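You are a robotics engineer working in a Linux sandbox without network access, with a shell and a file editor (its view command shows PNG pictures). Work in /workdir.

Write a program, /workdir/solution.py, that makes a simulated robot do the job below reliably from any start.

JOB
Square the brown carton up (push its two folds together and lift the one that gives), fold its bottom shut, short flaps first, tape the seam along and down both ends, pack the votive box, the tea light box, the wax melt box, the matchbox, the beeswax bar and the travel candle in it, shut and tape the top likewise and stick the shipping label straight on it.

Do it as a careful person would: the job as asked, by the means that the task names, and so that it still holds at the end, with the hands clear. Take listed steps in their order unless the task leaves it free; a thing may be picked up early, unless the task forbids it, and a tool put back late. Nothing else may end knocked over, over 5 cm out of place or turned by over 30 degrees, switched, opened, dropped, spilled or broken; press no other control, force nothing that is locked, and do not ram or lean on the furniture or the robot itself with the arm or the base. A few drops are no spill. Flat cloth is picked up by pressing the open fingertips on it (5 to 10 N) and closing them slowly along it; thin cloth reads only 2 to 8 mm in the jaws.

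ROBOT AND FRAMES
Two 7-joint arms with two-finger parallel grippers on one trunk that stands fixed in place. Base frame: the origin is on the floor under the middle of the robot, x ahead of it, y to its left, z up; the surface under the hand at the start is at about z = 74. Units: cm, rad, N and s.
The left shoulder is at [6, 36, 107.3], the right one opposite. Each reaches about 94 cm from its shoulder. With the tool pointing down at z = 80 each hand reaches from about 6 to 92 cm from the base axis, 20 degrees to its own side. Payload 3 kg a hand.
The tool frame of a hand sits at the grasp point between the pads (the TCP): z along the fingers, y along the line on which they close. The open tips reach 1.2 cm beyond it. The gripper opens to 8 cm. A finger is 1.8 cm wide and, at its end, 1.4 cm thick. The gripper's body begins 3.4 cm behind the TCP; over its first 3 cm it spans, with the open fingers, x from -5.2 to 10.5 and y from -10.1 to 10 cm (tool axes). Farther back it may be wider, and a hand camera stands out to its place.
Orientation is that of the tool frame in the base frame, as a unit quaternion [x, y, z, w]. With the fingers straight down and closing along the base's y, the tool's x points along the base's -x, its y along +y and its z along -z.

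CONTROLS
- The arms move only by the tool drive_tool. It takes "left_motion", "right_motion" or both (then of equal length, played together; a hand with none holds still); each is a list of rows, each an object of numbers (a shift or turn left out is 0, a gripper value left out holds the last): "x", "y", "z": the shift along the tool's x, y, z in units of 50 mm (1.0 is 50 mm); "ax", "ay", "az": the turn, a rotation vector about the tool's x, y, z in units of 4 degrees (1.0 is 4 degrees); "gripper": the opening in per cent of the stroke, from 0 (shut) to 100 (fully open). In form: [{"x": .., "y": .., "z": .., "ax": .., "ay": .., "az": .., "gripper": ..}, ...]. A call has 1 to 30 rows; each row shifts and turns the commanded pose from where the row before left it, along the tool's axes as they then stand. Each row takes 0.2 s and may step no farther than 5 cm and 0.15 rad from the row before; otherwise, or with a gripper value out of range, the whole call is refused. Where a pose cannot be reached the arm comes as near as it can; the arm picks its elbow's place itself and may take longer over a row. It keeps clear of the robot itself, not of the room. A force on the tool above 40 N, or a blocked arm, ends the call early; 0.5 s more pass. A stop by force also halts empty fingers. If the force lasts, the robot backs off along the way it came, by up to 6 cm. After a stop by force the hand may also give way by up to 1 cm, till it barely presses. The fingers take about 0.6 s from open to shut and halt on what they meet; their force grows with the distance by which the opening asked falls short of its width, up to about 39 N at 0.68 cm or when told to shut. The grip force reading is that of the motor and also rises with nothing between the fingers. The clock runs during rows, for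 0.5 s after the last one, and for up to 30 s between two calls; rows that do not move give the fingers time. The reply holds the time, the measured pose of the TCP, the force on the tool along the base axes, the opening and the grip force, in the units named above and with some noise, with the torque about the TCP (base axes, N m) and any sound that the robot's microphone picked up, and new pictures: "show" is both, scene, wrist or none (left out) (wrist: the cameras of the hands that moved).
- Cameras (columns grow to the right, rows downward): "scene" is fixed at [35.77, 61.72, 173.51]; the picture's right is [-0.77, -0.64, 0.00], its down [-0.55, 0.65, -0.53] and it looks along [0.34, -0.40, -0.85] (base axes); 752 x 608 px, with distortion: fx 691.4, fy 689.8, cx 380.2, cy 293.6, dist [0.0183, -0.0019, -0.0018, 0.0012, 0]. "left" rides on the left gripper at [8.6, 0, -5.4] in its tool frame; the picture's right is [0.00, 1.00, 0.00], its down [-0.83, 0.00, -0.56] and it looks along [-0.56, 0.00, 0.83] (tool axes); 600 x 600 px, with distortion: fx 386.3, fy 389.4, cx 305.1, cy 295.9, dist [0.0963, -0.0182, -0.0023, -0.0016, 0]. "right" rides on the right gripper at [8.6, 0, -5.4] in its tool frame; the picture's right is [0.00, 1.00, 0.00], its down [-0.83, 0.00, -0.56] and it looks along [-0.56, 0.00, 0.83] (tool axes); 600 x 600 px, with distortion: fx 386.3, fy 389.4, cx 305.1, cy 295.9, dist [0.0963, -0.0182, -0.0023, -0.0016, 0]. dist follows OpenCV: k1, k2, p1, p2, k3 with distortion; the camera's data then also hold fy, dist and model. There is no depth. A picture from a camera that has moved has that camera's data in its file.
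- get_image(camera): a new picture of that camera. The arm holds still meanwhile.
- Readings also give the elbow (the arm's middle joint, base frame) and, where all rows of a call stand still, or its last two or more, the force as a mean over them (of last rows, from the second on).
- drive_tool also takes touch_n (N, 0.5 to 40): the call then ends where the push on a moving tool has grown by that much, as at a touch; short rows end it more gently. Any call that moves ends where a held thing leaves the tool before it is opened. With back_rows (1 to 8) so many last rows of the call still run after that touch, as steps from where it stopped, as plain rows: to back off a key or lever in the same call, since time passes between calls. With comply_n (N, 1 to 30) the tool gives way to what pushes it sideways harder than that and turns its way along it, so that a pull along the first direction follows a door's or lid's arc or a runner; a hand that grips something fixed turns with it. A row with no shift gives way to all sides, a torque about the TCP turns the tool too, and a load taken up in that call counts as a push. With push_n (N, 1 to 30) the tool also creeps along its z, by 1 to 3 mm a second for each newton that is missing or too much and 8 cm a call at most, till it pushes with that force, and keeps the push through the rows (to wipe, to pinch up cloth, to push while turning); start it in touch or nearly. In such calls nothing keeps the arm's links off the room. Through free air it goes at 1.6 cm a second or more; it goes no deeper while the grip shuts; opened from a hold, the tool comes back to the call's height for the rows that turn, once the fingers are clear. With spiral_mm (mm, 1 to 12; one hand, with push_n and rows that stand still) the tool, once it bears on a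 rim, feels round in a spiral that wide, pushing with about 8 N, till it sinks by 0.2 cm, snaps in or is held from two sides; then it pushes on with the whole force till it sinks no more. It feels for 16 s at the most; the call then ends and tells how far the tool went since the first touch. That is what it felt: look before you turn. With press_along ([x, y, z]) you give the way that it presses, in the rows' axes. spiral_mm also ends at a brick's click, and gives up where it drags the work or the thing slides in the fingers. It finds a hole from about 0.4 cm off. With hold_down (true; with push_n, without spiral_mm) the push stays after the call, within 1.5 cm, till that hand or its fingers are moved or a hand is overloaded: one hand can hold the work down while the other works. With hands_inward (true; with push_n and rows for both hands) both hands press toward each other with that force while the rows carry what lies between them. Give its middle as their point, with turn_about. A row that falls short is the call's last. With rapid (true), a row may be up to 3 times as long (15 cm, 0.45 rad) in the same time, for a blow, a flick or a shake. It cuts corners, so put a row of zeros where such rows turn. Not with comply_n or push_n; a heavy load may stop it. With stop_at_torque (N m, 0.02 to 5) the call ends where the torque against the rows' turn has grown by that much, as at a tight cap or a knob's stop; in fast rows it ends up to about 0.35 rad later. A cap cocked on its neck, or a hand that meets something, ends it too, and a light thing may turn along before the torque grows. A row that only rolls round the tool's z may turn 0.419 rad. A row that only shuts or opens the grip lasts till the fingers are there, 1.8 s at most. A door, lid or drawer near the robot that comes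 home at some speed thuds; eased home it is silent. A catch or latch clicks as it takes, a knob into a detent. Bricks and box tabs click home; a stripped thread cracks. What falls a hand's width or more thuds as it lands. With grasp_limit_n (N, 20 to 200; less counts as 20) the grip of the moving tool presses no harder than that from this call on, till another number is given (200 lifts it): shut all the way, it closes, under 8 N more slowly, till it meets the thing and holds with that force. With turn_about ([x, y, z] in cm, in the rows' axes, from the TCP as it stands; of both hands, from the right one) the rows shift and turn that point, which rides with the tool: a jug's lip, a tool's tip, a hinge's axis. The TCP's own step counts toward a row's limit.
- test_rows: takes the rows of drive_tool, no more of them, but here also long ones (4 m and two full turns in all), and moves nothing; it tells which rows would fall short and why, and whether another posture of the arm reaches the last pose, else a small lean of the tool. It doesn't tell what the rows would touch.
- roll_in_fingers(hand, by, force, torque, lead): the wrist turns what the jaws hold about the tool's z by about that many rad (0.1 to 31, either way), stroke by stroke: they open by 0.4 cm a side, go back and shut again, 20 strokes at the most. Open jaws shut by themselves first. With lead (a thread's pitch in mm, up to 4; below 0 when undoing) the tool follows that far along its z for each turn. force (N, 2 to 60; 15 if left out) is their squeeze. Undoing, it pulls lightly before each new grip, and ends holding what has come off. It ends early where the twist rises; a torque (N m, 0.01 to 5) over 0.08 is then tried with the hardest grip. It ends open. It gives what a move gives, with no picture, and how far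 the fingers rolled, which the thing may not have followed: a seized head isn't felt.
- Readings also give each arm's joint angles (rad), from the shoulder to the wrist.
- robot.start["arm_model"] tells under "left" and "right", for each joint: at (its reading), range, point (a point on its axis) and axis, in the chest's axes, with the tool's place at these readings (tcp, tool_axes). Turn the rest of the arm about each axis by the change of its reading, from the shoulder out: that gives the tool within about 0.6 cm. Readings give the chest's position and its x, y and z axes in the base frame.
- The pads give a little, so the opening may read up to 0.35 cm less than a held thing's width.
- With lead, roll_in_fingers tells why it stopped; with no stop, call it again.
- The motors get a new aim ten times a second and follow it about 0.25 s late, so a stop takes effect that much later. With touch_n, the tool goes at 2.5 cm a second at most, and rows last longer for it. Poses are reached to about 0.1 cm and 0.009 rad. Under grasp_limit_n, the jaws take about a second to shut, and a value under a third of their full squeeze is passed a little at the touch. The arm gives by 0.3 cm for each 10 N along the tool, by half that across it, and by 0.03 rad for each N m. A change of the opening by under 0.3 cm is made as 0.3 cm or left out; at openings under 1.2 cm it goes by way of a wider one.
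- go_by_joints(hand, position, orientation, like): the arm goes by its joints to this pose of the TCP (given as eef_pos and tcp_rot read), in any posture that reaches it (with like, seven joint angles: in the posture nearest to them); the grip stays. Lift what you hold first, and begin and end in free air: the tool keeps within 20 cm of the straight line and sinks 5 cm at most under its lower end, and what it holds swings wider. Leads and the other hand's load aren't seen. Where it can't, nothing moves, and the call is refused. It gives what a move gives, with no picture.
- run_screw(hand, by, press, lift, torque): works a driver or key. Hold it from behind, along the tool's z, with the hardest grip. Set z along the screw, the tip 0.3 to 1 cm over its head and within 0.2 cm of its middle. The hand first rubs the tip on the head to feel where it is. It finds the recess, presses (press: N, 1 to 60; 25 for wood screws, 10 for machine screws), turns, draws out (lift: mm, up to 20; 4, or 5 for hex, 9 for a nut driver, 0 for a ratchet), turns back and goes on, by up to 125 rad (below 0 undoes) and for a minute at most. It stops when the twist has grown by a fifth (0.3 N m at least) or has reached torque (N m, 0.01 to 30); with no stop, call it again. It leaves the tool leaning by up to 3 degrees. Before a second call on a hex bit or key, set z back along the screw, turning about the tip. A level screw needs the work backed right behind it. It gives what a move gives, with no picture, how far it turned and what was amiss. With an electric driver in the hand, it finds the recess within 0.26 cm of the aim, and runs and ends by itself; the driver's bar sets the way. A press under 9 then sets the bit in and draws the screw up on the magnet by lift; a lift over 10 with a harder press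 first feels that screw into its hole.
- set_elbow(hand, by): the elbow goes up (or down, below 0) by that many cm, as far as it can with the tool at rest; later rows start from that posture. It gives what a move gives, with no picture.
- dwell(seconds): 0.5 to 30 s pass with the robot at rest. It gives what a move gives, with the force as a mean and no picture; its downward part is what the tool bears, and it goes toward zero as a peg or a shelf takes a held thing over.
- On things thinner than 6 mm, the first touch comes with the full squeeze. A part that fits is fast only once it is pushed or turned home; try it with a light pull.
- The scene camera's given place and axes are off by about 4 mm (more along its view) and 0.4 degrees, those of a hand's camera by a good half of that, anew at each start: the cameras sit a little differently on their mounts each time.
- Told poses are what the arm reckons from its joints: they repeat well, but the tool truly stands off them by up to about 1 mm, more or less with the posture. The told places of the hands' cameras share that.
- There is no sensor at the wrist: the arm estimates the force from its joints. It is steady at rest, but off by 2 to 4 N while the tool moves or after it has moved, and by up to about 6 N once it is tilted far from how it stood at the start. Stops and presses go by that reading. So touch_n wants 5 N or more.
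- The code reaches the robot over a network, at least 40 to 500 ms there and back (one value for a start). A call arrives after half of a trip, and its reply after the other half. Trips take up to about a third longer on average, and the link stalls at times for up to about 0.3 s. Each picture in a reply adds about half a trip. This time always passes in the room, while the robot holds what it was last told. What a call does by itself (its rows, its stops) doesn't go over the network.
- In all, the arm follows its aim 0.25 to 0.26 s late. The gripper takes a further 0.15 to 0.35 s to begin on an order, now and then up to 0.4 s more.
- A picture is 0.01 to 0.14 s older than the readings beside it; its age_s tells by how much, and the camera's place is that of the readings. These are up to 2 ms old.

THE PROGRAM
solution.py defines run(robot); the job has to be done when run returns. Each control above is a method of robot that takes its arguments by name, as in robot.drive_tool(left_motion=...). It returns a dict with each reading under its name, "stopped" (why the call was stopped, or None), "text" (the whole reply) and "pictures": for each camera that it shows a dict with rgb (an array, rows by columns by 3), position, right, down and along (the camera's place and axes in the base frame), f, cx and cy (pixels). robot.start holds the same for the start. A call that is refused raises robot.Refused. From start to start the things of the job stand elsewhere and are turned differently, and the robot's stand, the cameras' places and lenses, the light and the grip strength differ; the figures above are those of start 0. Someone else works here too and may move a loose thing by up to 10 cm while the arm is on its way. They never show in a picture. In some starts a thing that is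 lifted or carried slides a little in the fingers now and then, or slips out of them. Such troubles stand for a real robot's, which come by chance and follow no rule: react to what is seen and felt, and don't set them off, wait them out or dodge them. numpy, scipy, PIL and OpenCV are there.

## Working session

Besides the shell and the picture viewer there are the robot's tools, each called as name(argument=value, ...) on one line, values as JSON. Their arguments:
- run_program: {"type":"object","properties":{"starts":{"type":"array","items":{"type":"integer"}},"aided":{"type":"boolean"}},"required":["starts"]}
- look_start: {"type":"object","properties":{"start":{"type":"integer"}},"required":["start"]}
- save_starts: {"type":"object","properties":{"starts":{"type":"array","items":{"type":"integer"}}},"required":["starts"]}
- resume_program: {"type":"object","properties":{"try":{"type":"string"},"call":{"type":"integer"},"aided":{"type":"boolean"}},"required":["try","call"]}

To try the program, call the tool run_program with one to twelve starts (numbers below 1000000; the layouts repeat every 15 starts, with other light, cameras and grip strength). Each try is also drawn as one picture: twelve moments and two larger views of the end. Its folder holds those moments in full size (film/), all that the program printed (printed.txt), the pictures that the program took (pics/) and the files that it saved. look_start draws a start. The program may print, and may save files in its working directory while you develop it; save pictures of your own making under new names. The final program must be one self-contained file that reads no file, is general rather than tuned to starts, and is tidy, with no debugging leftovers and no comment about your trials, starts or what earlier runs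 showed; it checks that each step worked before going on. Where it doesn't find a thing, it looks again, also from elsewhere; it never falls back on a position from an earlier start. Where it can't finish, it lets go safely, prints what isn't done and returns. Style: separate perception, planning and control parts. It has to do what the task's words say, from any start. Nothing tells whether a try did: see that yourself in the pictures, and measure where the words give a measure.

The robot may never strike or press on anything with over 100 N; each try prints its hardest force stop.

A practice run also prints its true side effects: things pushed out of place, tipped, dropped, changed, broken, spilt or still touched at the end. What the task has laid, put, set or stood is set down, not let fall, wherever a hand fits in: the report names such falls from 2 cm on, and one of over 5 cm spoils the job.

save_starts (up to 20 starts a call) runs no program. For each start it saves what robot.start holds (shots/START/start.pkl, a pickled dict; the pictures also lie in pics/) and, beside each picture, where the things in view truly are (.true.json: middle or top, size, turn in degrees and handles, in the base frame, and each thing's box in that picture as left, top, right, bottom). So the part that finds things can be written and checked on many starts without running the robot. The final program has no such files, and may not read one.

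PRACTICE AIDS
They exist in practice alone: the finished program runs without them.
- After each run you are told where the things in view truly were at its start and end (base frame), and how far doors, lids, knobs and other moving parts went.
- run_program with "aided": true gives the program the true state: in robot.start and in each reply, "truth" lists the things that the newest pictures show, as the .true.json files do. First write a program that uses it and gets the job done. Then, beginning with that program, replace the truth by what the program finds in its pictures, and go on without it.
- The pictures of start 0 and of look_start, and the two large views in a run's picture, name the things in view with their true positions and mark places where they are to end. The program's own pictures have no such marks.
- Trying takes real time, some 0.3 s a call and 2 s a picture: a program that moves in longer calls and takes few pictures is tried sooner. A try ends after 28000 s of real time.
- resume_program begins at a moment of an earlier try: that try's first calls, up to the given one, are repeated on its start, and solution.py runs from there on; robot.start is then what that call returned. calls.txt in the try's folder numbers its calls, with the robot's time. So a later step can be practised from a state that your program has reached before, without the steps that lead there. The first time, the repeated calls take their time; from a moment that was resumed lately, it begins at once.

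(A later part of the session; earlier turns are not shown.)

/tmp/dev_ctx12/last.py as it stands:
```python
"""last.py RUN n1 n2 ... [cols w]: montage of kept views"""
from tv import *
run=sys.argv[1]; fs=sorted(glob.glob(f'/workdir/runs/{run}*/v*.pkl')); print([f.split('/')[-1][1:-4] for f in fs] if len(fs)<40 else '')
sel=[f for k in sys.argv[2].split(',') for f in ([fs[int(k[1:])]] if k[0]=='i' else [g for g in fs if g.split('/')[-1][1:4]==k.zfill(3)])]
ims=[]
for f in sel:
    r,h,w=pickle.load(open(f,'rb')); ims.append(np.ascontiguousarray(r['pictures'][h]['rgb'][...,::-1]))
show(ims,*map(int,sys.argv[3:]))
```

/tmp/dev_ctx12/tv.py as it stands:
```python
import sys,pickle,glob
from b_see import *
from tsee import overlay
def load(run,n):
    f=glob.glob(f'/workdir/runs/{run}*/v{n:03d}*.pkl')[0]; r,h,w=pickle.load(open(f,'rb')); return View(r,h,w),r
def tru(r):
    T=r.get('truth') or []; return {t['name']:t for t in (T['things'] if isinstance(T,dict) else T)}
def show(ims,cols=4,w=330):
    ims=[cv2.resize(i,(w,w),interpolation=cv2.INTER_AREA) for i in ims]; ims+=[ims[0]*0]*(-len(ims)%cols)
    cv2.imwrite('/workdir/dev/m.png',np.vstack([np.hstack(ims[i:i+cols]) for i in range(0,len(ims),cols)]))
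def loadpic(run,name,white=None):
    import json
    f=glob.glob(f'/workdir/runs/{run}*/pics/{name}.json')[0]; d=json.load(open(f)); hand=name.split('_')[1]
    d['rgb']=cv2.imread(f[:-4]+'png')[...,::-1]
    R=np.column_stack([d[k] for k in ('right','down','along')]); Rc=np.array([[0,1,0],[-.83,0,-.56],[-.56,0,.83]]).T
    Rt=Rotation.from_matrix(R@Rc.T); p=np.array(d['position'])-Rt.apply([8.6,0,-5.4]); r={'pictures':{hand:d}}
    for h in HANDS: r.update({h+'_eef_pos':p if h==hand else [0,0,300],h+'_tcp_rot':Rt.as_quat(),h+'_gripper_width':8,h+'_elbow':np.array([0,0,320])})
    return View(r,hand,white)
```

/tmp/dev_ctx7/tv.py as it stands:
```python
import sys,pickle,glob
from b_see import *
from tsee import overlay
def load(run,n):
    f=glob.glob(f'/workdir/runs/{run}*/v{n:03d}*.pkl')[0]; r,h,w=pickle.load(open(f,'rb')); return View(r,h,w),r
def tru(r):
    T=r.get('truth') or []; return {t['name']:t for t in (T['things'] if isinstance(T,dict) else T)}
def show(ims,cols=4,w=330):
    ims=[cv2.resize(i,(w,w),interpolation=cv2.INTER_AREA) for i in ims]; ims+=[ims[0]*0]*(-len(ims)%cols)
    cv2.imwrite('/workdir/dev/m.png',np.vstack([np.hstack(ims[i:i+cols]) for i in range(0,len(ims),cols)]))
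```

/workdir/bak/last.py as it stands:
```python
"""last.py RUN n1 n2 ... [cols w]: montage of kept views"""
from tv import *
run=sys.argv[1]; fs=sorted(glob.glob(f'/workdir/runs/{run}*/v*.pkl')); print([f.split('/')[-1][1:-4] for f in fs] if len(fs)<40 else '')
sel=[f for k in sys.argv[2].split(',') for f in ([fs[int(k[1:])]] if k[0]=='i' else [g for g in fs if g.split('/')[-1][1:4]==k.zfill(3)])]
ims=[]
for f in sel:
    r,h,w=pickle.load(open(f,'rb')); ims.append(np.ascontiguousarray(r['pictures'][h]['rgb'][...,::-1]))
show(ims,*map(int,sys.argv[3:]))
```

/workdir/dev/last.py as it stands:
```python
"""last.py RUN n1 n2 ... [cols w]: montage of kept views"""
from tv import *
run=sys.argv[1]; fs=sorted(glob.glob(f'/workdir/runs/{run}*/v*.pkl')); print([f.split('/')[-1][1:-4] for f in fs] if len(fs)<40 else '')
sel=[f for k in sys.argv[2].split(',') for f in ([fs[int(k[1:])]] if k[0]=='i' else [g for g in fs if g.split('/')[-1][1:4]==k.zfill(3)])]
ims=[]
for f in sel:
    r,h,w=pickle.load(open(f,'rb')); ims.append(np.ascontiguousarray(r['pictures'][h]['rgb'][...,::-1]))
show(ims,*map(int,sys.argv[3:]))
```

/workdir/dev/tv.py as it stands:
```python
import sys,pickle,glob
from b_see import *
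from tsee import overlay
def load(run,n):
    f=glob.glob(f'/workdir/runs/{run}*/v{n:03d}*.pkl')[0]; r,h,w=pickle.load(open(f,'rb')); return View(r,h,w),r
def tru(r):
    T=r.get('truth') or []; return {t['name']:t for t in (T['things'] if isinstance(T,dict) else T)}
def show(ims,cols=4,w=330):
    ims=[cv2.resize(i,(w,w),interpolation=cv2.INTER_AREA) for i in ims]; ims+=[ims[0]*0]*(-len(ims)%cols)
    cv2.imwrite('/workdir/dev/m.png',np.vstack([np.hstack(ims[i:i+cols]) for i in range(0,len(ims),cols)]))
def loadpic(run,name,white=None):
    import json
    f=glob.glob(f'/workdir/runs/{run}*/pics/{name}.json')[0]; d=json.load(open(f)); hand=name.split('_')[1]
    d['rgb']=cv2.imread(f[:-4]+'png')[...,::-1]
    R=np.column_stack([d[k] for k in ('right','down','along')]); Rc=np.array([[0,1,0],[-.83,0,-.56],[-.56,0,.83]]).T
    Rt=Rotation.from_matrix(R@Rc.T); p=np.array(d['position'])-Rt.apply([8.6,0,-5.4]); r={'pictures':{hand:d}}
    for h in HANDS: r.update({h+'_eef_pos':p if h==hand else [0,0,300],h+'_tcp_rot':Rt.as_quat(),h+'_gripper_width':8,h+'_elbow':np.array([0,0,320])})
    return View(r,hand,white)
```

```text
truly, at the start (base frame, cm): brown carton middle [68.4, 16.9, 74.2], turned -76.0 degrees; votive box middle [72.4, 55.6, 76.1], turned 105.0 degrees; brown carton inside top [64.1, 15.8, 82.3], turned -76.0 degrees; tea light box middle [83.7, 33.5, 75.7], turned 95.0 degrees; wax melt box middle [77.0, 46.0, 75.4], turned -102.0 degrees; matchbox middle [86.3, 49.3, 74.9], turned -145.0 degrees; beeswax bar middle [73.1, 35.5, 75.1], turned -20.0 degrees; travel candle middle [59.3, 40.7, 75.8], turned -84.0 degrees; shipping label middle [76.7, -35.9, 81.5], turned -87.0 degrees; brown carton back bottom flap middle [63.4, -0.8, 75.1], turned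 to 0.0 degrees (shut 90.0, open 0.0); brown carton back wall middle [72.2, 1.4, 75.1], turned to 178.0 degrees (shut 90.0, open 0.0); brown carton front bottom flap middle [59.5, 14.7, 74.2], turned to 0.0 degrees (shut 90.0, open 0.0); brown carton left bottom flap middle [59.2, 17.7, 74.8], turned to 0.0 degrees (shut 90.0, open 0.0); brown carton left wall middle [67.7, 19.8, 74.8], turned to 2.0 degrees (shut 90.0, open 0.0); red tape gun middle [74.2, -17.2, 76.9], turned 14.0 degrees; brown carton back top flap middle [81.1, 3.5, 75.1], turned to 0.0 degrees (shut 90.0, open 0.0)
truly, at the end (base frame, cm): brown carton middle [63.8, 14.8, 79.2], turned 0.0 degrees; shipping label middle [76.7, -35.9, 81.5], turned -87.0 degrees; brown carton left top flap middle [57.0, 6.7, 83.9], turned to 90.0 degrees (shut 90.0, open 0.0); brown carton front top flap middle [63.8, 10.7, 84.3], turned to 90.3 degrees (shut 90.0, open 0.0); brown carton back top flap middle [64.5, 2.5, 84.3], turned to 90.2 degrees (shut 90.0, open 0.0); brown carton left wall middle [53.0, 6.5, 79.2], turned to 87.6 degrees (shut 90.0, open 0.0); brown carton back wall middle [64.5, -1.6, 79.2], turned to 92.4 degrees (shut 90.0, open 0.0); brown carton right top flap middle [71.3, 6.4, 83.9], turned to 90.0 degrees (shut 90.0, open 0.0); brown carton front bottom flap middle [63.8, 10.7, 74.2], turned to 90.0 degrees (shut 90.0, open 0.0); brown carton right wall middle [75.3, 6.6, 79.2], turned to 87.6 degrees (shut 90.0, open 0.0); red tape gun middle [74.2, -17.3, 76.9], turned 15.0 degrees
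truly, parts that move: brown carton back bottom flap turns from 90 (shut) to 0 (open) degrees: 0 at the start, -2.6 to 90.3 on the way, 90 at the end; brown carton back wall turns from 90 (shut) to 0 (open) degrees: 178 at the start, 45 to 178 on the way, 92.4 at the end; brown carton front bottom flap turns from 90 (shut) to 0 (open) degrees: 0 at the start, -1.5 to 90.3 on the way, 90 at the end; brown carton left bottom flap turns from 90 (shut) to 0 (open) degrees: 0 at the start, 0 to 119.8 on the way, 89.7 at the end; brown carton left wall turns from 90 (shut) to 0 (open) degrees: 2 at the start, 2 to 109.6 on the way, 87.6 at the end; brown carton back top flap turns from 90 (shut) to 0 (open) degrees: 0 at the start, -90 to 90.3 on the way, 90.2 at the end; brown carton right bottom flap turns from 90 (shut) to 0 (open) degrees: -0 at the start, -0 to 121.7 on the way, 89.8 at the end; brown carton left top flap turns from 90 (shut) to 0 (open) degrees: 0 at the start, 0 to 118.6 on the way, 90 at the end
Trying again: the tape tore on the way
Trying again: stopped in row 5 (right hand): the held thing left the tool; the commanded pose is now the measured one
Could not put it back: the gun has slipped out of the fingers
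Trying again: the tape tore on the way
Trying again: the tape tore on the way
Trying again: the tape tore on the way
Stopped: the tape tore on the way. Not done: shut and tape the top; stick the label on; get the label straight; put the tape gun back.

start 48: the program ran to its end; ended at 632 s after 346 calls; force stops 0; side effects: tea light box was let fall 3 cm into its place; picture: runs/095_start48/film.png
truly, at the start (base frame, cm): brown carton middle [71.1, 8.8, 74.2], turned -81.0 degrees; votive box middle [60.5, 31.1, 76.1], turned 55.0 degrees; brown carton inside top [66.7, 8.1, 82.3], turned -81.0 degrees; tea light box middle [79.3, 29.5, 75.7], turned -174.0 degrees; wax melt box middle [82.7, 50.9, 75.4], turned -12.0 degrees; matchbox middle [78.5, 40.7, 74.9], turned 83.0 degrees; beeswax bar middle [89.4, 19.3, 75.1], turned -179.0 degrees; travel candle middle [63.3, 45.2, 75.8], turned -115.0 degrees; shipping label middle [72.3, -44.7, 81.5], turned -94.0 degrees; brown carton back bottom flap middle [64.7, -8.4, 75.1], turned to 0.0 degrees (shut 90.0, open 0.0); brown carton right bottom flap middle [65.6, -11.4, 74.5], turned to -0.0 degrees (shut 90.0, open 0.0); brown carton back wall middle [73.7, -7.0, 75.1], turned to 178.0 degrees (shut 90.0, open 0.0); brown carton front bottom flap middle [62.1, 7.3, 74.2], turned to 0.0 degrees (shut 90.0, open 0.0); brown carton left bottom flap middle [62.0, 10.4, 74.8], turned to 0.0 degrees (shut 90.0, open 0.0); brown carton left wall middle [70.6, 11.8, 74.8], turned to 2.0 degrees (shut 90.0, open 0.0); brown carton back top flap middle [82.7, -5.5, 75.1], turned to 0.0 degrees (shut 90.0, open 0.0)
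truly, at the end (base frame, cm): brown carton middle [63.0, 15.7, 79.2], turned -1.0 degrees; votive box middle [60.5, 31.1, 76.1], turned 55.0 degrees; tea light box middle [77.4, 30.4, 75.7], turned -168.0 degrees; wax melt box middle [82.7, 50.9, 75.4], turned -12.0 degrees; matchbox middle [78.5, 40.7, 74.9], turned 83.0 degrees; beeswax bar middle [70.3, 51.5, 75.1], turned 0.0 degrees; travel candle middle [63.3, 45.2, 75.8], turned -115.0 degrees; shipping label middle [72.3, -44.7, 81.5], turned -94.0 degrees; brown carton front top flap middle [63.1, 19.1, 86.6], turned to -54.9 degrees (shut 90.0, open 0.0); brown carton right top flap middle [74.3, 7.4, 88.0], turned to 0.0 degrees (shut 90.0, open 0.0); brown carton left top flap middle [51.9, 7.7, 88.0], turned to 0.0 degrees (shut 90.0, open 0.0); brown carton right wall middle [74.3, 7.4, 79.2], turned to 88.8 degrees (shut 90.0, open 0.0); brown carton front bottom flap middle [63.0, 11.7, 74.2], turned to 90.2 degrees (shut 90.0, open 0.0); brown carton right bottom flap middle [70.2, 7.4, 74.6], turned to 89.9 degrees (shut 90.0, open 0.0); brown carton left wall middle [51.9, 7.7, 79.2], turned to 88.8 degrees (shut 90.0, open 0.0); brown carton back top flap middle [63.1, -3.9, 86.7], turned to -54.0 degrees (shut 90.0, open 0.0)
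truly, parts that move: brown carton back bottom flap turns from 90 (shut) to 0 (open) degrees: 0 at the start, -2.5 to 90.3 on the way, 90.1 at the end; brown carton right bottom flap turns from 90 (shut) to 0 (open) degrees: -0 at the start, -0 to 116.3 on the way, 89.9 at the end; brown carton back wall turns from 90 (shut) to 0 (open) degrees: 178 at the start, 45 to 178 on the way, 91.2 at the end; brown carton front bottom flap turns from 90 (shut) to 0 (open) degrees: 0 at the start, -1.5 to 90.3 on the way, 90.2 at the end; brown carton left bottom flap turns from 90 (shut) to 0 (open) degrees: 0 at the start, 0 to 111.6 on the way, 89.9 at the end; brown carton left wall turns from 90 (shut) to 0 (open) degrees: 2 at the start, 2 to 109.5 on the way, 88.8 at the end; brown carton back top flap turns from 90 (shut) to 0 (open) degrees: 0 at the start, -90.5 to 0.1 on the way, -54 at the end; brown carton left top flap turns from 90 (shut) to 0 (open) degrees: 0 at the start, 0 to 0 on the way, 0 at the end
Trying again: the gun has turned in the fingers
Trying again: stopped in row 4 (left hand): the held thing left the tool; the commanded pose is now the measured one
Trying again: stopped in row 4 (left hand): the held thing left the tool; the commanded pose is now the measured one
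Trying again: left hand out of reach, approached as far as the arm can: row 10 (row 10: the arm is stretched; short by 2.0 cm and 0.0 rad)
Stopped: left hand out of reach, approached as far as the arm can: row 10 (row 10: the arm is stretched; short by 2.0 cm and 0.0 rad). Not done: pack the goods; shut and tape the top; stick the label on; get the label straight; put the tape gun back.

start 49: the program ran to its end; ended at 1666 s after 790 calls; force stops 0; side effects: none; picture: runs/095_start49/film.png
truly, at the start (base frame, cm): brown carton middle [72.3, 7.5, 74.2], turned -97.0 degrees; votive box middle [82.1, 49.9, 76.1], turned 56.0 degrees; brown carton inside top [67.9, 8.1, 82.3], turned -97.0 degrees; tea light box middle [70.1, 39.2, 75.7], turned -96.0 degrees; wax melt box middle [70.7, 26.1, 75.4], turned -119.0 degrees; matchbox middle [92.1, 23.2, 74.9], turned 19.0 degrees; beeswax bar middle [81.2, 24.3, 75.1], turned -156.0 degrees; travel candle middle [61.5, 46.6, 75.8], turned 169.0 degrees; shipping label middle [80.3, -47.3, 81.5], turned -97.0 degrees; brown carton back bottom flap middle [61.2, -7.2, 75.1], turned to 0.0 degrees (shut 90.0, open 0.0); brown carton back wall middle [70.3, -8.4, 75.1], turned to 178.0 degrees (shut 90.0, open 0.0); red tape gun middle [74.2, -29.4, 76.9], turned -1.0 degrees; brown carton back top flap middle [79.4, -9.5, 75.1], turned to 0.0 degrees (shut 90.0, open 0.0); brown carton left bottom flap middle [64.0, 11.6, 74.8], turned to 0.0 degrees (shut 90.0, open 0.0); brown carton front bottom flap middle [63.3, 8.7, 74.2], turned to 0.0 degrees (shut 90.0, open 0.0); brown carton left wall middle [72.7, 10.5, 74.8], turned to 2.0 degrees (shut 90.0, open 0.0)
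truly, at the end (base frame, cm): brown carton middle [54.9, 9.2, 79.2], turned 10.0 degrees; matchbox middle [56.8, -2.5, 82.3], turned -80.0 degrees; beeswax bar middle [56.7, 4.8, 82.4], turned -80.0 degrees; travel candle middle [57.0, -2.9, 79.6], turned 154.0 degrees; shipping label middle [80.3, -47.3, 81.5], turned -97.0 degrees; brown carton front top flap middle [55.4, 6.3, 87.1], turned to 45.7 degrees (shut 90.0, open 0.0); brown carton back top flap middle [57.4, -4.1, 87.1], turned to 45.7 degrees (shut 90.0, open 0.0); brown carton left top flap middle [49.4, -0.1, 84.1], turned to 87.3 degrees (shut 90.0, open 0.0); brown carton right top flap middle [63.4, 2.3, 84.1], turned to 87.3 degrees (shut 90.0, open 0.0); brown carton left wall middle [45.4, -0.8, 79.2], turned to 89.4 degrees (shut 90.0, open 0.0); brown carton back wall middle [57.9, -6.9, 79.2], turned to 90.6 degrees (shut 90.0, open 0.0); brown carton right wall middle [67.4, 3.0, 79.2], turned to 89.4 degrees (shut 90.0, open 0.0); brown carton right bottom flap middle [63.4, 2.3, 74.5], turned to 89.7 degrees (shut 90.0, open 0.0); leaflet middle [104.7, -10.3, 87.3], turned -86.0 degrees; red tape gun middle [84.6, 19.8, 78.9], turned -72.0 degrees
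truly, parts that move: brown carton back bottom flap turns from 90 (shut) to 0 (open) degrees: 0 at the start, -2.6 to 90.3 on the way, 90 at the end; brown carton back wall turns from 90 (shut) to 0 (open) degrees: 178 at the start, 45 to 178 on the way, 90.6 at the end; brown carton back top flap turns from 90 (shut) to 0 (open) degrees: 0 at the start, -90 to 90.3 on the way, 45.7 at the end; brown carton left bottom flap turns from 90 (shut) to 0 (open) degrees: 0 at the start, 0 to 113.7 on the way, 89.7 at the end; brown carton front bottom flap turns from 90 (shut) to 0 (open) degrees: 0 at the start, -1.5 to 90.3 on the way, 90 at the end; brown carton left wall turns from 90 (shut) to 0 (open) degrees: 2 at the start, 2 to 109.5 on the way, 89.4 at the end; brown carton right wall turns from 90 (shut) to 0 (open) degrees: 2 at the start, 2 to 135 on the way, 89.4 at the end; brown carton right bottom flap turns from 90 (shut) to 0 (open) degrees: -0 at the start, -0 to 115.7 on the way, 89.7 at the end
Trying again: stopped in row 16 (right hand): the held thing left the tool; the commanded pose is now the measured one
Could not put it back: the gun has slipped out of the fingers
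Trying again: the tape gun cannot be found
Trying again: the tape gun cannot be found
Trying again: the tape gun cannot be found
Trying again: the tape gun cannot be found
Trying again: right hand out of reach, approached as far as the arm can: row 11 (row 11: the arm would meet the robot's body; short by 0.9 cm and 0.0 rad)
Trying again: the tape gun cannot be found
Trying again: the tape gun cannot be found
Trying again: the tape gun cannot be found
Trying again: the tape gun cannot be found
Trying again: the tape gun cannot be found
Trying again: the tape gun cannot be found
Trying again: the tape gun cannot be found
Trying again: the tape gun cannot be found
Trying again: the tape gun cannot be found
Trying again: the tape gun cannot be found
Trying again: the tape gun cannot be found
Trying again: the tape gun cannot be found
Trying again: the tape gun cannot be found
Trying again: the tape gun cannot be found
Stopped: the tape gun cannot be found. Not done: shut and tape the top; stick the label on; get the label straight; put the tape gun back.

start 50: the program ran to its end; ended at 981 s after 539 calls; force stops 0; side effects: none; picture: runs/095_start50/film.png
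truly, at the start (base frame, cm): brown carton middle [73.0, 18.0, 74.2], turned -90.0 degrees; votive box middle [61.6, 35.3, 76.1], turned 82.0 degrees; brown carton inside top [68.5, 18.0, 82.3], turned -90.0 degrees; tea light box middle [67.4, 52.5, 75.7], turned 165.0 degrees; wax melt box middle [83.0, 57.3, 75.4], turned -156.0 degrees; matchbox middle [76.6, 33.6, 74.9], turned -75.0 degrees; beeswax bar middle [91.4, 19.4, 75.1], turned -45.0 degrees; travel candle middle [56.2, 49.1, 75.8], turned -73.0 degrees; shipping label middle [77.5, -34.0, 81.5], turned -90.0 degrees; brown carton back bottom flap middle [63.9, 2.0, 75.1], turned to 0.0 degrees (shut 90.0, open 0.0); brown carton right bottom flap middle [64.3, -1.0, 74.5], turned to -0.0 degrees (shut 90.0, open 0.0); bell arm middle [24.0, 71.0, 77.5], turned 0.0 degrees; brown carton back wall middle [73.0, 2.0, 75.1], turned to 178.0 degrees (shut 90.0, open 0.0); brown carton right wall middle [73.0, -1.0, 74.5], turned to 2.0 degrees (shut 90.0, open 0.0); brown carton front bottom flap middle [63.9, 18.0, 74.2], turned to 0.0 degrees (shut 90.0, open 0.0); brown carton left bottom flap middle [64.3, 21.0, 74.8], turned to 0.0 degrees (shut 90.0, open 0.0)
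truly, at the end (base frame, cm): brown carton middle [62.6, 15.6, 79.2], turned 0.0 degrees; shipping label middle [63.4, 3.9, 84.5], turned -91.0 degrees; brown carton left top flap middle [55.7, 7.6, 83.9], turned to 90.0 degrees (shut 90.0, open 0.0); brown carton front top flap middle [62.6, 11.5, 84.3], turned to 90.3 degrees (shut 90.0, open 0.0); brown carton left wall middle [51.7, 7.5, 79.2], turned to 87.7 degrees (shut 90.0, open 0.0); brown carton back top flap middle [63.1, 3.3, 84.3], turned to 90.1 degrees (shut 90.0, open 0.0); brown carton right top flap middle [70.0, 7.2, 83.9], turned to 90.0 degrees (shut 90.0, open 0.0); brown carton front bottom flap middle [62.6, 11.5, 74.2], turned to 90.0 degrees (shut 90.0, open 0.0); brown carton back wall middle [63.1, -0.7, 79.2], turned to 92.3 degrees (shut 90.0, open 0.0); brown carton right wall middle [74.0, 7.3, 79.2], turned to 87.7 degrees (shut 90.0, open 0.0); brown carton back bottom flap middle [63.1, 3.3, 74.2], turned to 90.0 degrees (shut 90.0, open 0.0)
truly, parts that move: brown carton back bottom flap turns from 90 (shut) to 0 (open) degrees: 0 at the start, -2.8 to 90.3 on the way, 90 at the end; brown carton right bottom flap turns from 90 (shut) to 0 (open) degrees: -0 at the start, -0 to 114.6 on the way, 89.8 at the end; brown carton back wall turns from 90 (shut) to 0 (open) degrees: 178 at the start, 45 to 178 on the way, 92.3 at the end; brown carton right wall turns from 90 (shut) to 0 (open) degrees: 2 at the start, 2 to 135 on the way, 87.7 at the end; brown carton front bottom flap turns from 90 (shut) to 0 (open) degrees: 0 at the start, -1.5 to 90.3 on the way, 90 at the end; brown carton left bottom flap turns from 90 (shut) to 0 (open) degrees: 0 at the start, 0 to 115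 on the way, 89.7 at the end; brown carton left wall turns from 90 (shut) to 0 (open) degrees: 2 at the start, 2 to 108.5 on the way, 87.7 at the end; brown carton left top flap turns from 90 (shut) to 0 (open) degrees: 0 at the start, 0 to 118.6 on the way, 90 at the end
The carton is packed, taped and labelled.

start 51: the program ran to its end; ended at 1017 s after 577 calls; force stops 0; side effects: none; picture: runs/095_start51/film.png
truly, at the start (base frame, cm): brown carton middle [63.2, 25.2, 74.2], turned -86.0 degrees; votive box middle [80.9, 41.4, 76.1], turned 28.0 degrees; brown carton inside top [58.8, 24.9, 82.3], turned -86.0 degrees; tea light box middle [86.2, 70.2, 75.7], turned 38.0 degrees; wax melt box middle [65.0, 47.3, 75.4], turned 169.0 degrees; matchbox middle [90.2, 32.1, 74.9], turned 159.0 degrees; beeswax bar middle [88.4, 47.3, 75.1], turned 69.0 degrees; travel candle middle [60.8, 61.8, 75.8], turned -158.0 degrees; shipping label middle [90.8, -24.8, 81.5], turned -96.0 degrees; brown carton back bottom flap middle [55.1, 8.7, 75.1], turned to 0.0 degrees (shut 90.0, open 0.0); brown carton back wall middle [64.2, 9.3, 75.1], turned to 178.0 degrees (shut 90.0, open 0.0); brown carton left bottom flap middle [54.3, 27.7, 74.8], turned to 0.0 degrees (shut 90.0, open 0.0); brown carton back top flap middle [73.4, 9.9, 75.1], turned to 0.0 degrees (shut 90.0, open 0.0); brown carton front bottom flap middle [54.1, 24.6, 74.2], turned to 0.0 degrees (shut 90.0, open 0.0); red tape gun middle [72.1, -7.9, 76.9], turned 12.0 degrees; brown carton left wall middle [63.0, 28.2, 74.8], turned to 2.0 degrees (shut 90.0, open 0.0)
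truly, at the end (base frame, cm): brown carton middle [60.6, 20.7, 79.2], turned -2.0 degrees; shipping label middle [59.9, 9.1, 84.5], turned -92.0 degrees; brown carton left top flap middle [53.2, 12.8, 83.9], turned to 90.0 degrees (shut 90.0, open 0.0); brown carton front top flap middle [60.4, 16.6, 84.3], turned to 90.3 degrees (shut 90.0, open 0.0); brown carton left wall middle [49.1, 12.9, 79.2], turned to 89.6 degrees (shut 90.0, open 0.0); brown carton back top flap middle [60.2, 8.4, 84.3], turned to 90.1 degrees (shut 90.0, open 0.0); brown carton right top flap middle [67.4, 12.2, 83.9], turned to 90.0 degrees (shut 90.0, open 0.0); brown carton front bottom flap middle [60.4, 16.6, 74.2], turned to 90.0 degrees (shut 90.0, open 0.0); brown carton back wall middle [60.1, 4.3, 79.2], turned to 90.4 degrees (shut 90.0, open 0.0); brown carton right wall middle [71.5, 12.0, 79.2], turned to 89.6 degrees (shut 90.0, open 0.0)
truly, parts that move: brown carton back bottom flap turns from 90 (shut) to 0 (open) degrees: 0 at the start, -2.5 to 90.3 on the way, 90 at the end; brown carton back wall turns from 90 (shut) to 0 (open) degrees: 178 at the start, 45 to 178 on the way, 90.4 at the end; brown carton left bottom flap turns from 90 (shut) to 0 (open) degrees: 0 at the start, 0 to 117.8 on the way, 89.7 at the end; brown carton back top flap turns from 90 (shut) to 0 (open) degrees: 0 at the start, -84.4 to 90.3 on the way, 90.1 at the end; brown carton front bottom flap turns from 90 (shut) to 0 (open) degrees: 0 at the start, -1.5 to 90.3 on the way, 90 at the end; brown carton left wall turns from 90 (shut) to 0 (open) degrees: 2 at the start, 2 to 109.2 on the way, 89.6 at the end; brown carton left top flap turns from 90 (shut) to 0 (open) degrees: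 0 at the start, 0 to 119.3 on the way, 90 at the end; brown carton front top flap turns from 90 (shut) to 0 (open) degrees: 0 at the start, -84.7 to 90.3 on the way, 90.3 at the end
The carton is packed, taped and labelled.

start 52: the program ran to its end; ended at 1186 s after 560 calls; force stops 0; side effects: none; picture: runs/095_start52/film.png
truly, at the start (base frame, cm): brown carton middle [68.2, 5.9, 74.2], turned -83.0 degrees; votive box middle [71.0, 35.7, 76.1], turned -68.0 degrees; brown carton inside top [63.8, 5.4, 82.3], turned -83.0 degrees; tea light box middle [63.8, 48.0, 75.7], turned 78.0 degrees; wax melt box middle [67.8, 24.4, 75.4], turned 171.0 degrees; matchbox middle [57.9, 35.2, 74.9], turned 123.0 degrees; beeswax bar middle [85.5, 29.7, 75.1], turned -145.0 degrees; travel candle middle [86.0, 17.8, 75.8], turned 178.0 degrees; shipping label middle [77.3, -46.3, 81.5], turned -115.0 degrees; brown carton left bottom flap middle [59.2, 7.9, 74.8], turned to 0.0 degrees (shut 90.0, open 0.0); brown carton back bottom flap middle [61.0, -11.0, 75.1], turned to 0.0 degrees (shut 90.0, open 0.0); brown carton right bottom flap middle [61.7, -14.0, 74.5], turned to -0.0 degrees (shut 90.0, open 0.0); brown carton back wall middle [70.0, -10.0, 75.1], turned to 178.0 degrees (shut 90.0, open 0.0); brown carton left wall middle [67.9, 8.9, 74.8], turned to 2.0 degrees (shut 90.0, open 0.0); brown carton right wall middle [70.4, -13.0, 74.5], turned to 2.0 degrees (shut 90.0, open 0.0); brown carton front bottom flap middle [59.1, 4.8, 74.2], turned to 0.0 degrees (shut 90.0, open 0.0)
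truly, at the end (base frame, cm): brown carton middle [63.2, 15.4, 79.2], turned -2.0 degrees; shipping label middle [63.6, 3.8, 84.5], turned -92.0 degrees; brown carton left top flap middle [56.1, 7.6, 83.9], turned to 90.0 degrees (shut 90.0, open 0.0); brown carton front top flap middle [63.1, 11.4, 84.3], turned to 90.3 degrees (shut 90.0, open 0.0); brown carton left wall middle [52.1, 7.6, 79.2], turned to 88.0 degrees (shut 90.0, open 0.0); brown carton back top flap middle [63.4, 3.1, 84.3], turned to 90.1 degrees (shut 90.0, open 0.0); brown carton right top flap middle [70.4, 6.9, 83.9], turned to 90.0 degrees (shut 90.0, open 0.0); brown carton front bottom flap middle [63.1, 11.4, 74.2], turned to 90.0 degrees (shut 90.0, open 0.0); brown carton back wall middle [63.3, -0.9, 79.2], turned to 92.0 degrees (shut 90.0, open 0.0); brown carton right wall middle [74.4, 6.9, 79.2], turned to 88.0 degrees (shut 90.0, open 0.0); brown carton back bottom flap middle [63.4, 3.1, 74.2], turned to 90.0 degrees (shut 90.0, open 0.0)
truly, parts that move: brown carton left bottom flap turns from 90 (shut) to 0 (open) degrees: 0 at the start, 0 to 115.1 on the way, 89.7 at the end; brown carton back bottom flap turns from 90 (shut) to 0 (open) degrees: 0 at the start, -4 to 90.3 on the way, 90 at the end; brown carton right bottom flap turns from 90 (shut) to 0 (open) degrees: -0 at the start, -0 to 115.7 on the way, 89.8 at the end; brown carton back wall turns from 90 (shut) to 0 (open) degrees: 178 at the start, 45 to 178 on the way, 92 at the end; brown carton left wall turns from 90 (shut) to 0 (open) degrees: 2 at the start, 2 to 109.7 on the way, 88 at the end; brown carton right wall turns from 90 (shut) to 0 (open) degrees: 2 at the start, 2 to 135 on the way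, 88 at the end; brown carton front bottom flap turns from 90 (shut) to 0 (open) degrees: 0 at the start, -1.5 to 90.3 on the way, 90 at the end; brown carton left top flap turns from 90 (shut) to 0 (open) degrees: 0 at the start, 0 to 118.8 on the way, 90 at the end
The carton is packed, taped and labelled.
```

```bash
cd /workdir/dev
for k in 41 47; do echo "== $k"; grep -oE '\|touch; [^|]*\|top; [^|]*\|near[^|]*\|cut; [^;]*' ../runs/095_start$k/log.txt | sed -E 's/\|touch; //; s/ +/ /g' | cut -c1-420; done; echo; grep -c . /dev/null; for d in ../runs/095*; do grep -oE '\|touch; [^|]*\|top; [^|]*\|near[^|]*\|cut' $d/log.txt | sed -E 's/[0-9.-]+,[0-9.-]+T-?[0-9.]+F-?[0-9]+(w[0-9.]+)?/./g; s/ //g; s/\|touch;//' | tr '\n' ' ' | cut -c1-200 | sed "s/^/${d: -2} /"; echo; done | grep .
```

```text
== 41
12.0,-4.8T-1.1F-5r 11.1,2.0T0.2F-5r |top; c0.1 10.4,1.5T0.3F-2r 10.3,1.5T0.1F3 9.4,1.5T0.2F2 4.9,1.5T0.2F3r -10.1,1.0T-0.2F4rrrrrr |near; -13.6,0.9T0.3F-5 -13.6,-0.7T0.5F-4 -12.3,-1.3T0.5F-4r P3 P6 -12.3,-4.8T0.3F-3r |cut; -12.2,-5.0T0.6F-4 -12.2,-5.1T0.3F-5 -12.3,-5.1T0.8F-6s gun0.1
12.0,-5.0T-1.2F-4r 11.2,2.0T0.0F-3srrr |top; c0.0 10.5,1.6T0.0F-3 10.3,1.6T0.1F3 9.5,1.6T0.1F4 5.1,1.6T0.4F4r -9.9,1.1T-0.2F5rrrrrr |near; -13.4,0.8T0.2F-4 -13.5,-0.7T0.2F-4 -12.4,-1.1T0.4F-4r P2 P5 -12.3,-4.9T0.3F-4r |cut; -12.3,-5.3T0.5F-5 -12.3,-5.2T0.6F-5 -12.4,-5.2T0.7F-4s gun-0.1
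12.3,-4.8T-1.1F-5r 11.3,2.0T0.1F-3srr |top; c0.2 10.3,1.8T0.1F-2r 10.2,1.7T0.0F3 9.6,1.7T0.3F5 5.2,1.7T0.2F6r -9.8,1.1T-0.5F10rrrrr |near; -13.5,0.8T0.4F-6 -13.4,-0.7T0.2F-4 -12.1,-1.1T0.1F-4r P-0 P6 -12.1,-5.0T0.4F-4r |cut; -12.1,-5.2T0.7F-5 -12.1,-5.2T0.6F-4srsr -12.3,-5.3T0.6F-4s gun-0.1
12.2,-5.0T-1.0F-5r 11.2,1.9T0.3F-4srr |top; c0.1 10.4,1.5T0.2F-2r 10.3,1.5T0.1F4 9.4,1.5T0.2F3 5.1,1.5T0.3F4r -9.9,1.0T-0.6F6rrrrrr |near; -13.5,0.8T0.3F-5 -13.3,-0.7T0.2F-4 -12.3,-1.2T0.3F-3r P3 P7 -12.2,-5.0T0.3F-3r |cut; -12.2,-5.2T0.8F-5 -12.2,-5.1T0.5F-4 -12.3,-5.1T0.8F-5s gun-0.1
12.0,-4.9T-1.1F-5rsr 11.0,2.0T-0.0F-4r |top; c0.3 10.4,1.5T0.2F-2r 10.3,1.5T0.2F3 9.5,1.5T0.1F3 5.0,1.5T0.3F4r -10.0,1.0T-0.2F5rrrrr |near; -13.5,0.8T0.1F-4 -13.4,-0.7T0.3F-5 -12.3,-1.0T0.3F-4r P-1 P4 -12.3,-5.0T0.3F-4r |cut; -12.2,-5.2T0.7F-6srsrsrsr -12.2,-5.3T0.6F-3srsr -12.4,-5.3T0.7F-4srsrs gun0.0
== 47
11.3,-4.9T-0.7F-1 10.8,-4.7T-0.7F-2w2.3r 10.5,1.9T0.3F-2r |top; c-0.0 10.5,1.6T0.3F1r 10.2,1.6T0.4F6 9.4,1.6T0.4F6 4.9,1.6T0.5F6r -9.9,1.0T-0.1F9rrrrrr |near; -13.5,0.8T0.4F-0 -13.4,-0.8T0.5F-2 -12.6,-1.2T0.5F-2r P1 P4 -12.5,-4.8T0.6F-1r |cut; -12.5,-5.0T0.9F-1 -12.4,-5.0T0.9F-1 -12.5,-5.1T0.8F-1s gun0.0
11.5,-4.9T-0.6F-2 10.7,2.0T0.4F-2srr |top; c-0.0 10.4,1.8T0.4F2r 10.1,1.8T0.5F7 9.4,1.8T0.4F7 5.1,1.8T0.6F9r -10.0,1.1T-0.2F10rrrrrrr |near; -13.6,0.9T0.5F-1 -13.6,-0.8T0.5F-3 -12.6,-1.1T0.7F-2r P3 P6 -12.6,-5.0T0.7F-0r |cut; -12.6,-5.1T0.8F-1 -12.5,-5.0T0.7F-1 -12.7,-5.1T1.0F-1s gun-0.1
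11.6,-4.9T-0.6F-1r 10.8,2.0T0.5F-0srr |top; c0.1 10.5,1.6T0.4F1r 10.2,1.6T0.4F7 9.6,1.6T0.3F9 5.1,1.6T0.7F8r -9.8,1.0T-0.1F10rrrrrr |near; -13.5,0.8T0.5F1r -13.4,-0.9T0.6F-0 -12.7,-1.0T0.7F-1r P-0 P5 -12.6,-5.0T0.6F-0r |cut; -12.6,-5.1T0.7F-2 -12.6,-5.2T0.9F-1srsr -12.7,-5.2T1.0F-1s !541 return_gun<put_gun_back: stopped in row 5 (right hand): the held thing left the tool
11.4,-5.0T-0.5F-2r 10.8,1.9T0.3F-1srr |top; c0.1 10.5,1.7T0.4F1r 10.3,1.7T0.4F7 9.6,1.7T0.4F7 5.1,1.7T0.6F7r -10.0,1.0T-0.1F10rrrrrr |near; -13.5,0.8T0.6F-2 -13.5,-0.9T0.5F-1 -12.6,-1.3T0.6F-0r P1 P7 -12.6,-4.9T0.6F-1r |cut; -12.5,-5.1T0.9F-1 -12.5,-5.1T0.9F-1 -12.6,-5.0T1.0F-1s gun0.0
11.6,-4.8T-0.7F-2r 10.8,2.1T0.4F-3srrr |top; c-0.1 10.5,1.7T0.4F0 10.3,1.7T0.5F7 9.4,1.7T0.4F8 5.0,1.7T0.6F7r -10.0,1.0T-0.1F9rrrrrrr |near; -13.4,0.9T0.4F-1 -13.5,-0.8T0.6F-0 -12.7,-1.0T0.5F-1r P1 P5 -12.7,-4.9T0.6F-1 -13.4,-0.3T0.6F-2 -12.7,-0.8T0.6F-2 P0 P9 -12.6,-5.0T0.7F-1r |cut; -12.6,-5.3T1.0F0srsr -12.5,-5.2T1.1F-1sr -12.6,-5.2T1.1F0srsrs gun-0.1
11.7,-4.9T-0.6F-2r 10.8,2.0T0.4F-2srr |top; c0.0 10.5,1.6T0.3F2r 10.1,1.6T0.4F8 9.4,1.6T0.3F8 4.9,1.6T0.5F8r -10.1,1.0T-0.2F9rrrrrrr |near; -13.5,0.9T0.6F0 -13.6,-0.7T0.5F0 -12.5,-1.0T0.6F-2r P-1 P4 -12.5,-5.0T0.7F0r |cut; -12.5,-5.2T0.9F-2 -12.5,-5.1T0.9F0 -12.6,-5.2T1.1F-2s gun0.0

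0
40 .r.rr|top;c-0.2....r.rrrrrr|near;...rP3P4.r|cut .rsr.rr|top;c0.2....r.rrrrrr|near;...rP1P5.r|cut 
41 .r.r|top;c0.1.r...r.rrrrrr|near;...rP3P6.r|cut .r.srrr|top;c0.0....r.rrrrrr|near;...rP2P5.r|cut .r.srr|top;c0.2.r...r.rrrrr|near;...rP-0P6.r|cut .r.srr|top;c0.1.r...r.rrrrrr|near;...rP3P7.r|cut .rsr.r
43 .r.rr|top;c-0.0....r.rrrrr|near;...rP2P4...P2P8.r|cut .r.rr|top;c-0.1....r.rrrrrr|near;...rP2P4.r|cut 
44 .r.rr|top;c0.2....r.rrrrrr|near;...rP2P4.r|cut .rsr.rr|top;c-0.0....r.rrrrr|near;...rP3P7.r|cut 
45 .r.r|top;c0.1...r.r.rrrrrr|near;...rP2P4.r|cut 
46 ..rr|top;c0.0....r.rrrrrr|near;...rP-0P5.r|cut ..rr|top;c-0.3....r.rrrrrrr|near;...rP0P4.r|cut 
47 ..r.r|top;c-0.0.r...r.rrrrrr|near;...rP1P4.r|cut ..srr|top;c-0.0.r...r.rrrrrrr|near;...rP3P6.r|cut .r.srr|top;c0.1.r...r.rrrrrr|near;.r..rP-0P5.r|cut .r.srr|top;c0.1.r...r.rrrrrr|near;...rP1P7.r|cut .
48 .r.r|top;c0.0.r...r.rrrrrr|near;...rP2P4.r|cut 
49 ..r.r|top;c-0.0.r...r.rrrrrr|near;...rP2P4.r|cut 
50 .r.rr|top;c0.1...r.r.rrrrrr|near;...rP0P5.r|cut .rsr.rr|top;c-0.0....r.rrrrrr|near;...rP0P3.r|cut 
51 .r.rr|top;c-0.0....r.rrrrrr|near;...rP2P4.r|cut .r.rr|top;c-0.1....r.rrrrrr|near;...rP0P3.r|cut 
52 .r.rr|top;c0.2....r.rrrrrr|near;...rP-0P3.r|cut .rsr.rr|top;c0.3....r.rrrrrr|near;...rP1P3.r|cut 
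```

```bash
cd /workdir/runs; tail -n 7 095_start45/log.txt | cut -c1-330; echo; echo == 48; grep -A12 'pack:' 095_start48/log.txt | cut -c1-330; grep -B1 -A1 'gun has turned' 095_start48/log.txt | cut -c1-300; echo == 49; grep -A14 -E '^\[[0-9]+\] shut' 095_start49/log.txt | tail -n 15 | cut -c1-260 | head -9
```

```text
[86] shut: C90 63,8,-0 s80; ~C106 63,8,-5 s87; C@128 q1.00 63.6,8.4,-7,88,87,91,90,87 e0.2,0.8,-1 th88 ; 12.8,-5.2T0.4F-4 12.5,-5.2T0.3F-4 12.3,-5.2T0.3F-4 12.2,-5.2T-0.1F-5 |touch; 9.1,-4.4T-0.5F-4w2.5r 10.7,2.0T0.2F-5r |top; c0.1 10.4,0.9T0.2F-2 10.0,0.7T0.1F-4 9.4,0.7T0.3F2r 4.8,0.7T0.7F3r -10.3,1.0T0.2F3rrrrrr |near; -13.6,1
[185] put: 
[187] turn: C191 63,8,-7 s88; C213 64,8,-1 s88; 
[213] pack: C217 63,8,-1 s88; !221 flare_long_flaps<flare: stopped in row 4 (left hand): the force on the tool passed its limit at 51 N (the readings are from after the stop); the commanded; 
FAILED@221 stopped in row 4 (left hand): the force on the tool passed its limit a flare:2213 flare_long_flaps:1689;  L[63.8,14.8,93.8]F[0,-2,5]w0.7 R[63.4,1.1,91.8]F[0,0,-2]w0.0; C232 63,8,1 s88; !237 flare_long_flaps<flare: stopped in row 4 (left hand): the force on the tool passed its limit at 52 N (the readings are from after
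FAILED@237 stopped in row 4 (left hand): the force on the tool passed its limit a flare:2213 flare_long_flaps:1689;  L[62.6,14.7,93.6]F[3,-2,-1]w1.0 R[63.0,1.1,92.0]F[-2,0,0]w0.0; C248 63,8,2 s88; !252 flare_long_flaps<flare: stopped in row 4 (left hand): the force on the tool passed its limit at 51 N (the readings are from afte
FAILED@252 stopped in row 4 (left hand): the force on the tool passed its limit a persist:1910 pack:2047 persist:1910 flare:2213 flare_long_flaps:1689;  L[62.7,14.7,93.5]F[2,-3,0]w0.7 R[63.2,1.0,92.0]F[0,1,0]w0.0; 

== 48
[288] pack: C292 63,8,-0 s89; C308 63,7,-0 s89; !318 carry<move_good: stopped in row 4 (left hand): the held thing left the tool; the commanded pose is now the measured one; 
FAILED@318 stopped in row 4 (left hand): the held thing left the tool; the comman pack_good:2013 ready_grip:2005 move_good:1954 carry:1942 travel:1215;  L[78.7,29.9,89.4]F[-2,1,0]w2.9 R[44.1,-36.0,110.0]F[-1,0,0]w8.0; !330 grasp_good: stopped in row 4 (left hand): the held thing left the tool; the commanded pose is now the measu
FAILED@330 stopped in row 4 (left hand): the held thing left the tool; the comman pack_good:2013 ready_grip:2005 move_good:1952 pick:1939 grasp_good:1707 shift:1206 move:1203;  L[77.7,30.4,80.1]F[0,0,-2]w3.1 R[44.1,-36.0,110.0]F[-1,-1,0]w8.0; !337 pick: left hand out of reach, approached as far as the arm can: row 10 (row 10: th
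FAILED@337 left hand out of reach, approached as far as the arm can: row 10 (row  pack_good:2013 pick:1933 swing:1228 travel:1215;  L[77.3,30.5,86.1]F[1,1,1]w8.0 R[44.1,-36.0,110.0]F[-2,-1,3]w8.0; !339 let_go<pack: left hand out of reach, approached as far as the arm can: row 1 (row 1: the arm is stretched; short by 0.7 cm and 0
FAILED@343 left hand out of reach, approached as far as the arm can: row 10 (row  persist:1910 pack:2050 persist:1910 pack_good:2013 pick:1933 swing:1228 travel:1215;  L[77.3,30.6,86.1]F[-1,2,0]w8.0 R[44.0,-36.0,110.0]F[-1,0,0]w8.0; !345 let_go<_run_code: left hand out of reach, approached as far as the arm can: row 1 (row 1: th
[116] shut: C120 63,8,1 s79; ~C135 63,8,-4 s87; confirm 0.80; C156 64,6,-8 s89; slide0.4,-3q0.9; 12.6,-5.2T-0.2F-5 12.3,-5.2T-0.1F-5 12.2,-5.2T-0.4F-4 |touch; 10.9,-4.9T-0.9F-5w2.3 10.4,-4.7T-1.1F-5w2.4r 10.8,1.9T-0.0F-4rr |top; c0.1 11.3,0.9T-0.9F2 11.2,0.9T-0.9F5 10.3,1.0T-1.0F7w2.3 6.3,1.0T-1.4F8
FAILED@183 the gun has turned in the fingers shut_and_tape:2188 finish:1527 along_seam:1566 roll:1499;  L[60.8,7.3,93.9]F[-4,1,26]w8.0 R[73.9,3.5,111.4]F[7,-1,8]w2.8; slide-0.1,-8q0.9; gun-0.1; C201 63,7,-10 s89; 13.6,-5.3T-0.1F-4s 12.8,-5.1T-0.1F-5 12.5,-5.2T-0.2F-6 12.5,-5.2T-0.5F-5 |touch; 11.3,-
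[261] put: 
== 49
[418] shut: C424 63,7,0 s89; ~C441 62,7,-0 s89; C462 62,6,-1 s89; !471 approach<start_tape: stopped in row 16 (right hand): the held thing left the tool; the commanded pose is now the measured one; 
FAILED@471 stopped in row 16 (right hand): the held thing left the tool; the comm start_tape:2181 approach:1515 travel:1215;  L[59.9,6.5,85.9]F[-5,4,24]w7.9 R[79.9,4.8,97.9]F[2,-5,1]w0.0; 
FAILED@471 the gun has slipped out of the fingers put_gun_back:2170;  L[59.9,6.5,85.9]F[-5,4,24]w7.9 R[79.9,4.8,97.9]F[2,-5,1]w0.0; C477 62,7,-1 s89; gun@479 unseen; gun@481 unseen; gun@483 unseen; gun@485 unseen; gun@487 unseen; 
FAILED@487 the tape gun cannot be found start_tape:2178 pick_gun:2152 tidy_gun:2138;  L[59.9,6.5,85.9]F[-3,4,24]w7.9 R[78.6,-8.3,105.1]F[-2,-1,2]w8.0; gun@490 unseen; gun@492 unseen; gun@494 unseen; gun@496 unseen; gun@498 unseen; 
FAILED@498 the tape gun cannot be found start_tape:2178 pick_gun:2152 tidy_gun:2138;  L[59.9,6.5,85.9]F[-3,4,24]w7.9 R[78.6,-8.3,105.2]F[-2,0,0]w8.0; gun@501 unseen; gun@503 unseen; gun@505 unseen; gun@507 unseen; gun@509 unseen; 
FAILED@509 the tape gun cannot be found start_tape:2178 pick_gun:2152 tidy_gun:2138;  L[59.9,6.5,85.9]F[-3,4,24]w7.9 R[78.8,-8.3,105.1]F[-2,-1,1]w8.0; gun@512 unseen; gun@514 unseen; gun@516 unseen; gun@518 unseen; gun@520 unseen; 
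FAILED@520 the tape gun cannot be found shut_and_tape:2188 persist:1910 start_tape:2178 pick_gun:2152 tidy_gun:2138;  L[59.9,6.5,85.9]F[-3,4,24]w7.9 R[78.7,-8.3,105.2]F[0,1,1]w8.0; C527 61,6,-1 s89; !529 shut_long_flaps: right hand out of reach, approached as 
FAILED@529 right hand out of reach, approached as far as the arm can: row 11 (row shut_and_tape:2187 shut:2121 shut_long_flaps:1420 swing:1228 travel:1215;  L[60.9,9.8,100.1]F[-2,2,-2]w8.0 R[41.8,-0.2,93.4]F[2,-2,-2]w4.5; ~!537 jump<look<find_carton<shut: righ
FAILED@575 the tape gun cannot be found start_tape:2178 pick_gun:2152 tidy_gun:2138;  L[58.3,5.9,85.5]F[-3,7,24]w8.0 R[78.7,-8.3,105.1]F[1,0,0]w8.0; gun@578 unseen; gun@580 unseen; gun@582 unseen; gun@584 unseen; gun@586 unseen; 
```

```bash
cd /workdir/dev; ./rp last.py 095_start49 477,485,487 3 400; cp m.png m2.png; ls ../runs/095_start45/v2*.pkl | xargs -n1 basename | tr '\n' ' '; sed -n '219,221p' ../runs/095_start45/calls.txt | cut -c1-200; python - <<'E'
import pickle,numpy as np
for n in ('220r','219l'):
    try:
        r,h,w=pickle.load(open(f'/workdir/runs/095_start45/v{n}.pkl','rb'))
        print(n,r['left_eef_pos'],r['left_gripper_width'],r['left_joint angles'],r['left_elbow'])
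        T=r.get('truth'); T=T['things'] if isinstance(T,dict) else T
        print([(t['name'][13:],np.round(t['centre'],1).tolist(),t.get('now')) for t in T if 'top flap' in t['name']])
    except Exception as e: print(n,e)
E
```

```text
v211l.pkl v213r.pkl v215l.pkl v217r.pkl v219l.pkl v220r.pkl v229l.pkl v232r.pkl v235l.pkl v236r.pkl v245l.pkl v248r.pkl v250l.pkl v251r.pkl 219 418.3 s get_image
220 418.6 s get_image
221 420.5 s drive_tool
220r [63.57, 14.99, 96.32] 0.0 [0.408, 0.288, -0.115, 2.002, 0.394, 0.815, -1.555] [21.79, 30.2, 135.3]
[('front top flap', [63.2, 15.8, 88.4], 1.0), ('back top flap', [63.5, -0.4, 88.4], 0.8), ('right top flap', [74.6, 7.7, 88.0], 0.0), ('left top flap', [52.2, 7.8, 88.0], 0.0)]
219l [63.57, 14.99, 96.32] 0.0 [0.408, 0.288, -0.115, 2.002, 0.394, 0.815, -1.555] [21.79, 30.2, 135.3]
[('front top flap', [63.2, 15.8, 88.4], 1.0), ('back top flap', [63.5, -0.4, 88.4], 0.8), ('right top flap', [74.6, 7.7, 88.0], 0.0), ('left top flap', [52.2, 7.8, 88.0], 0.0)]
```

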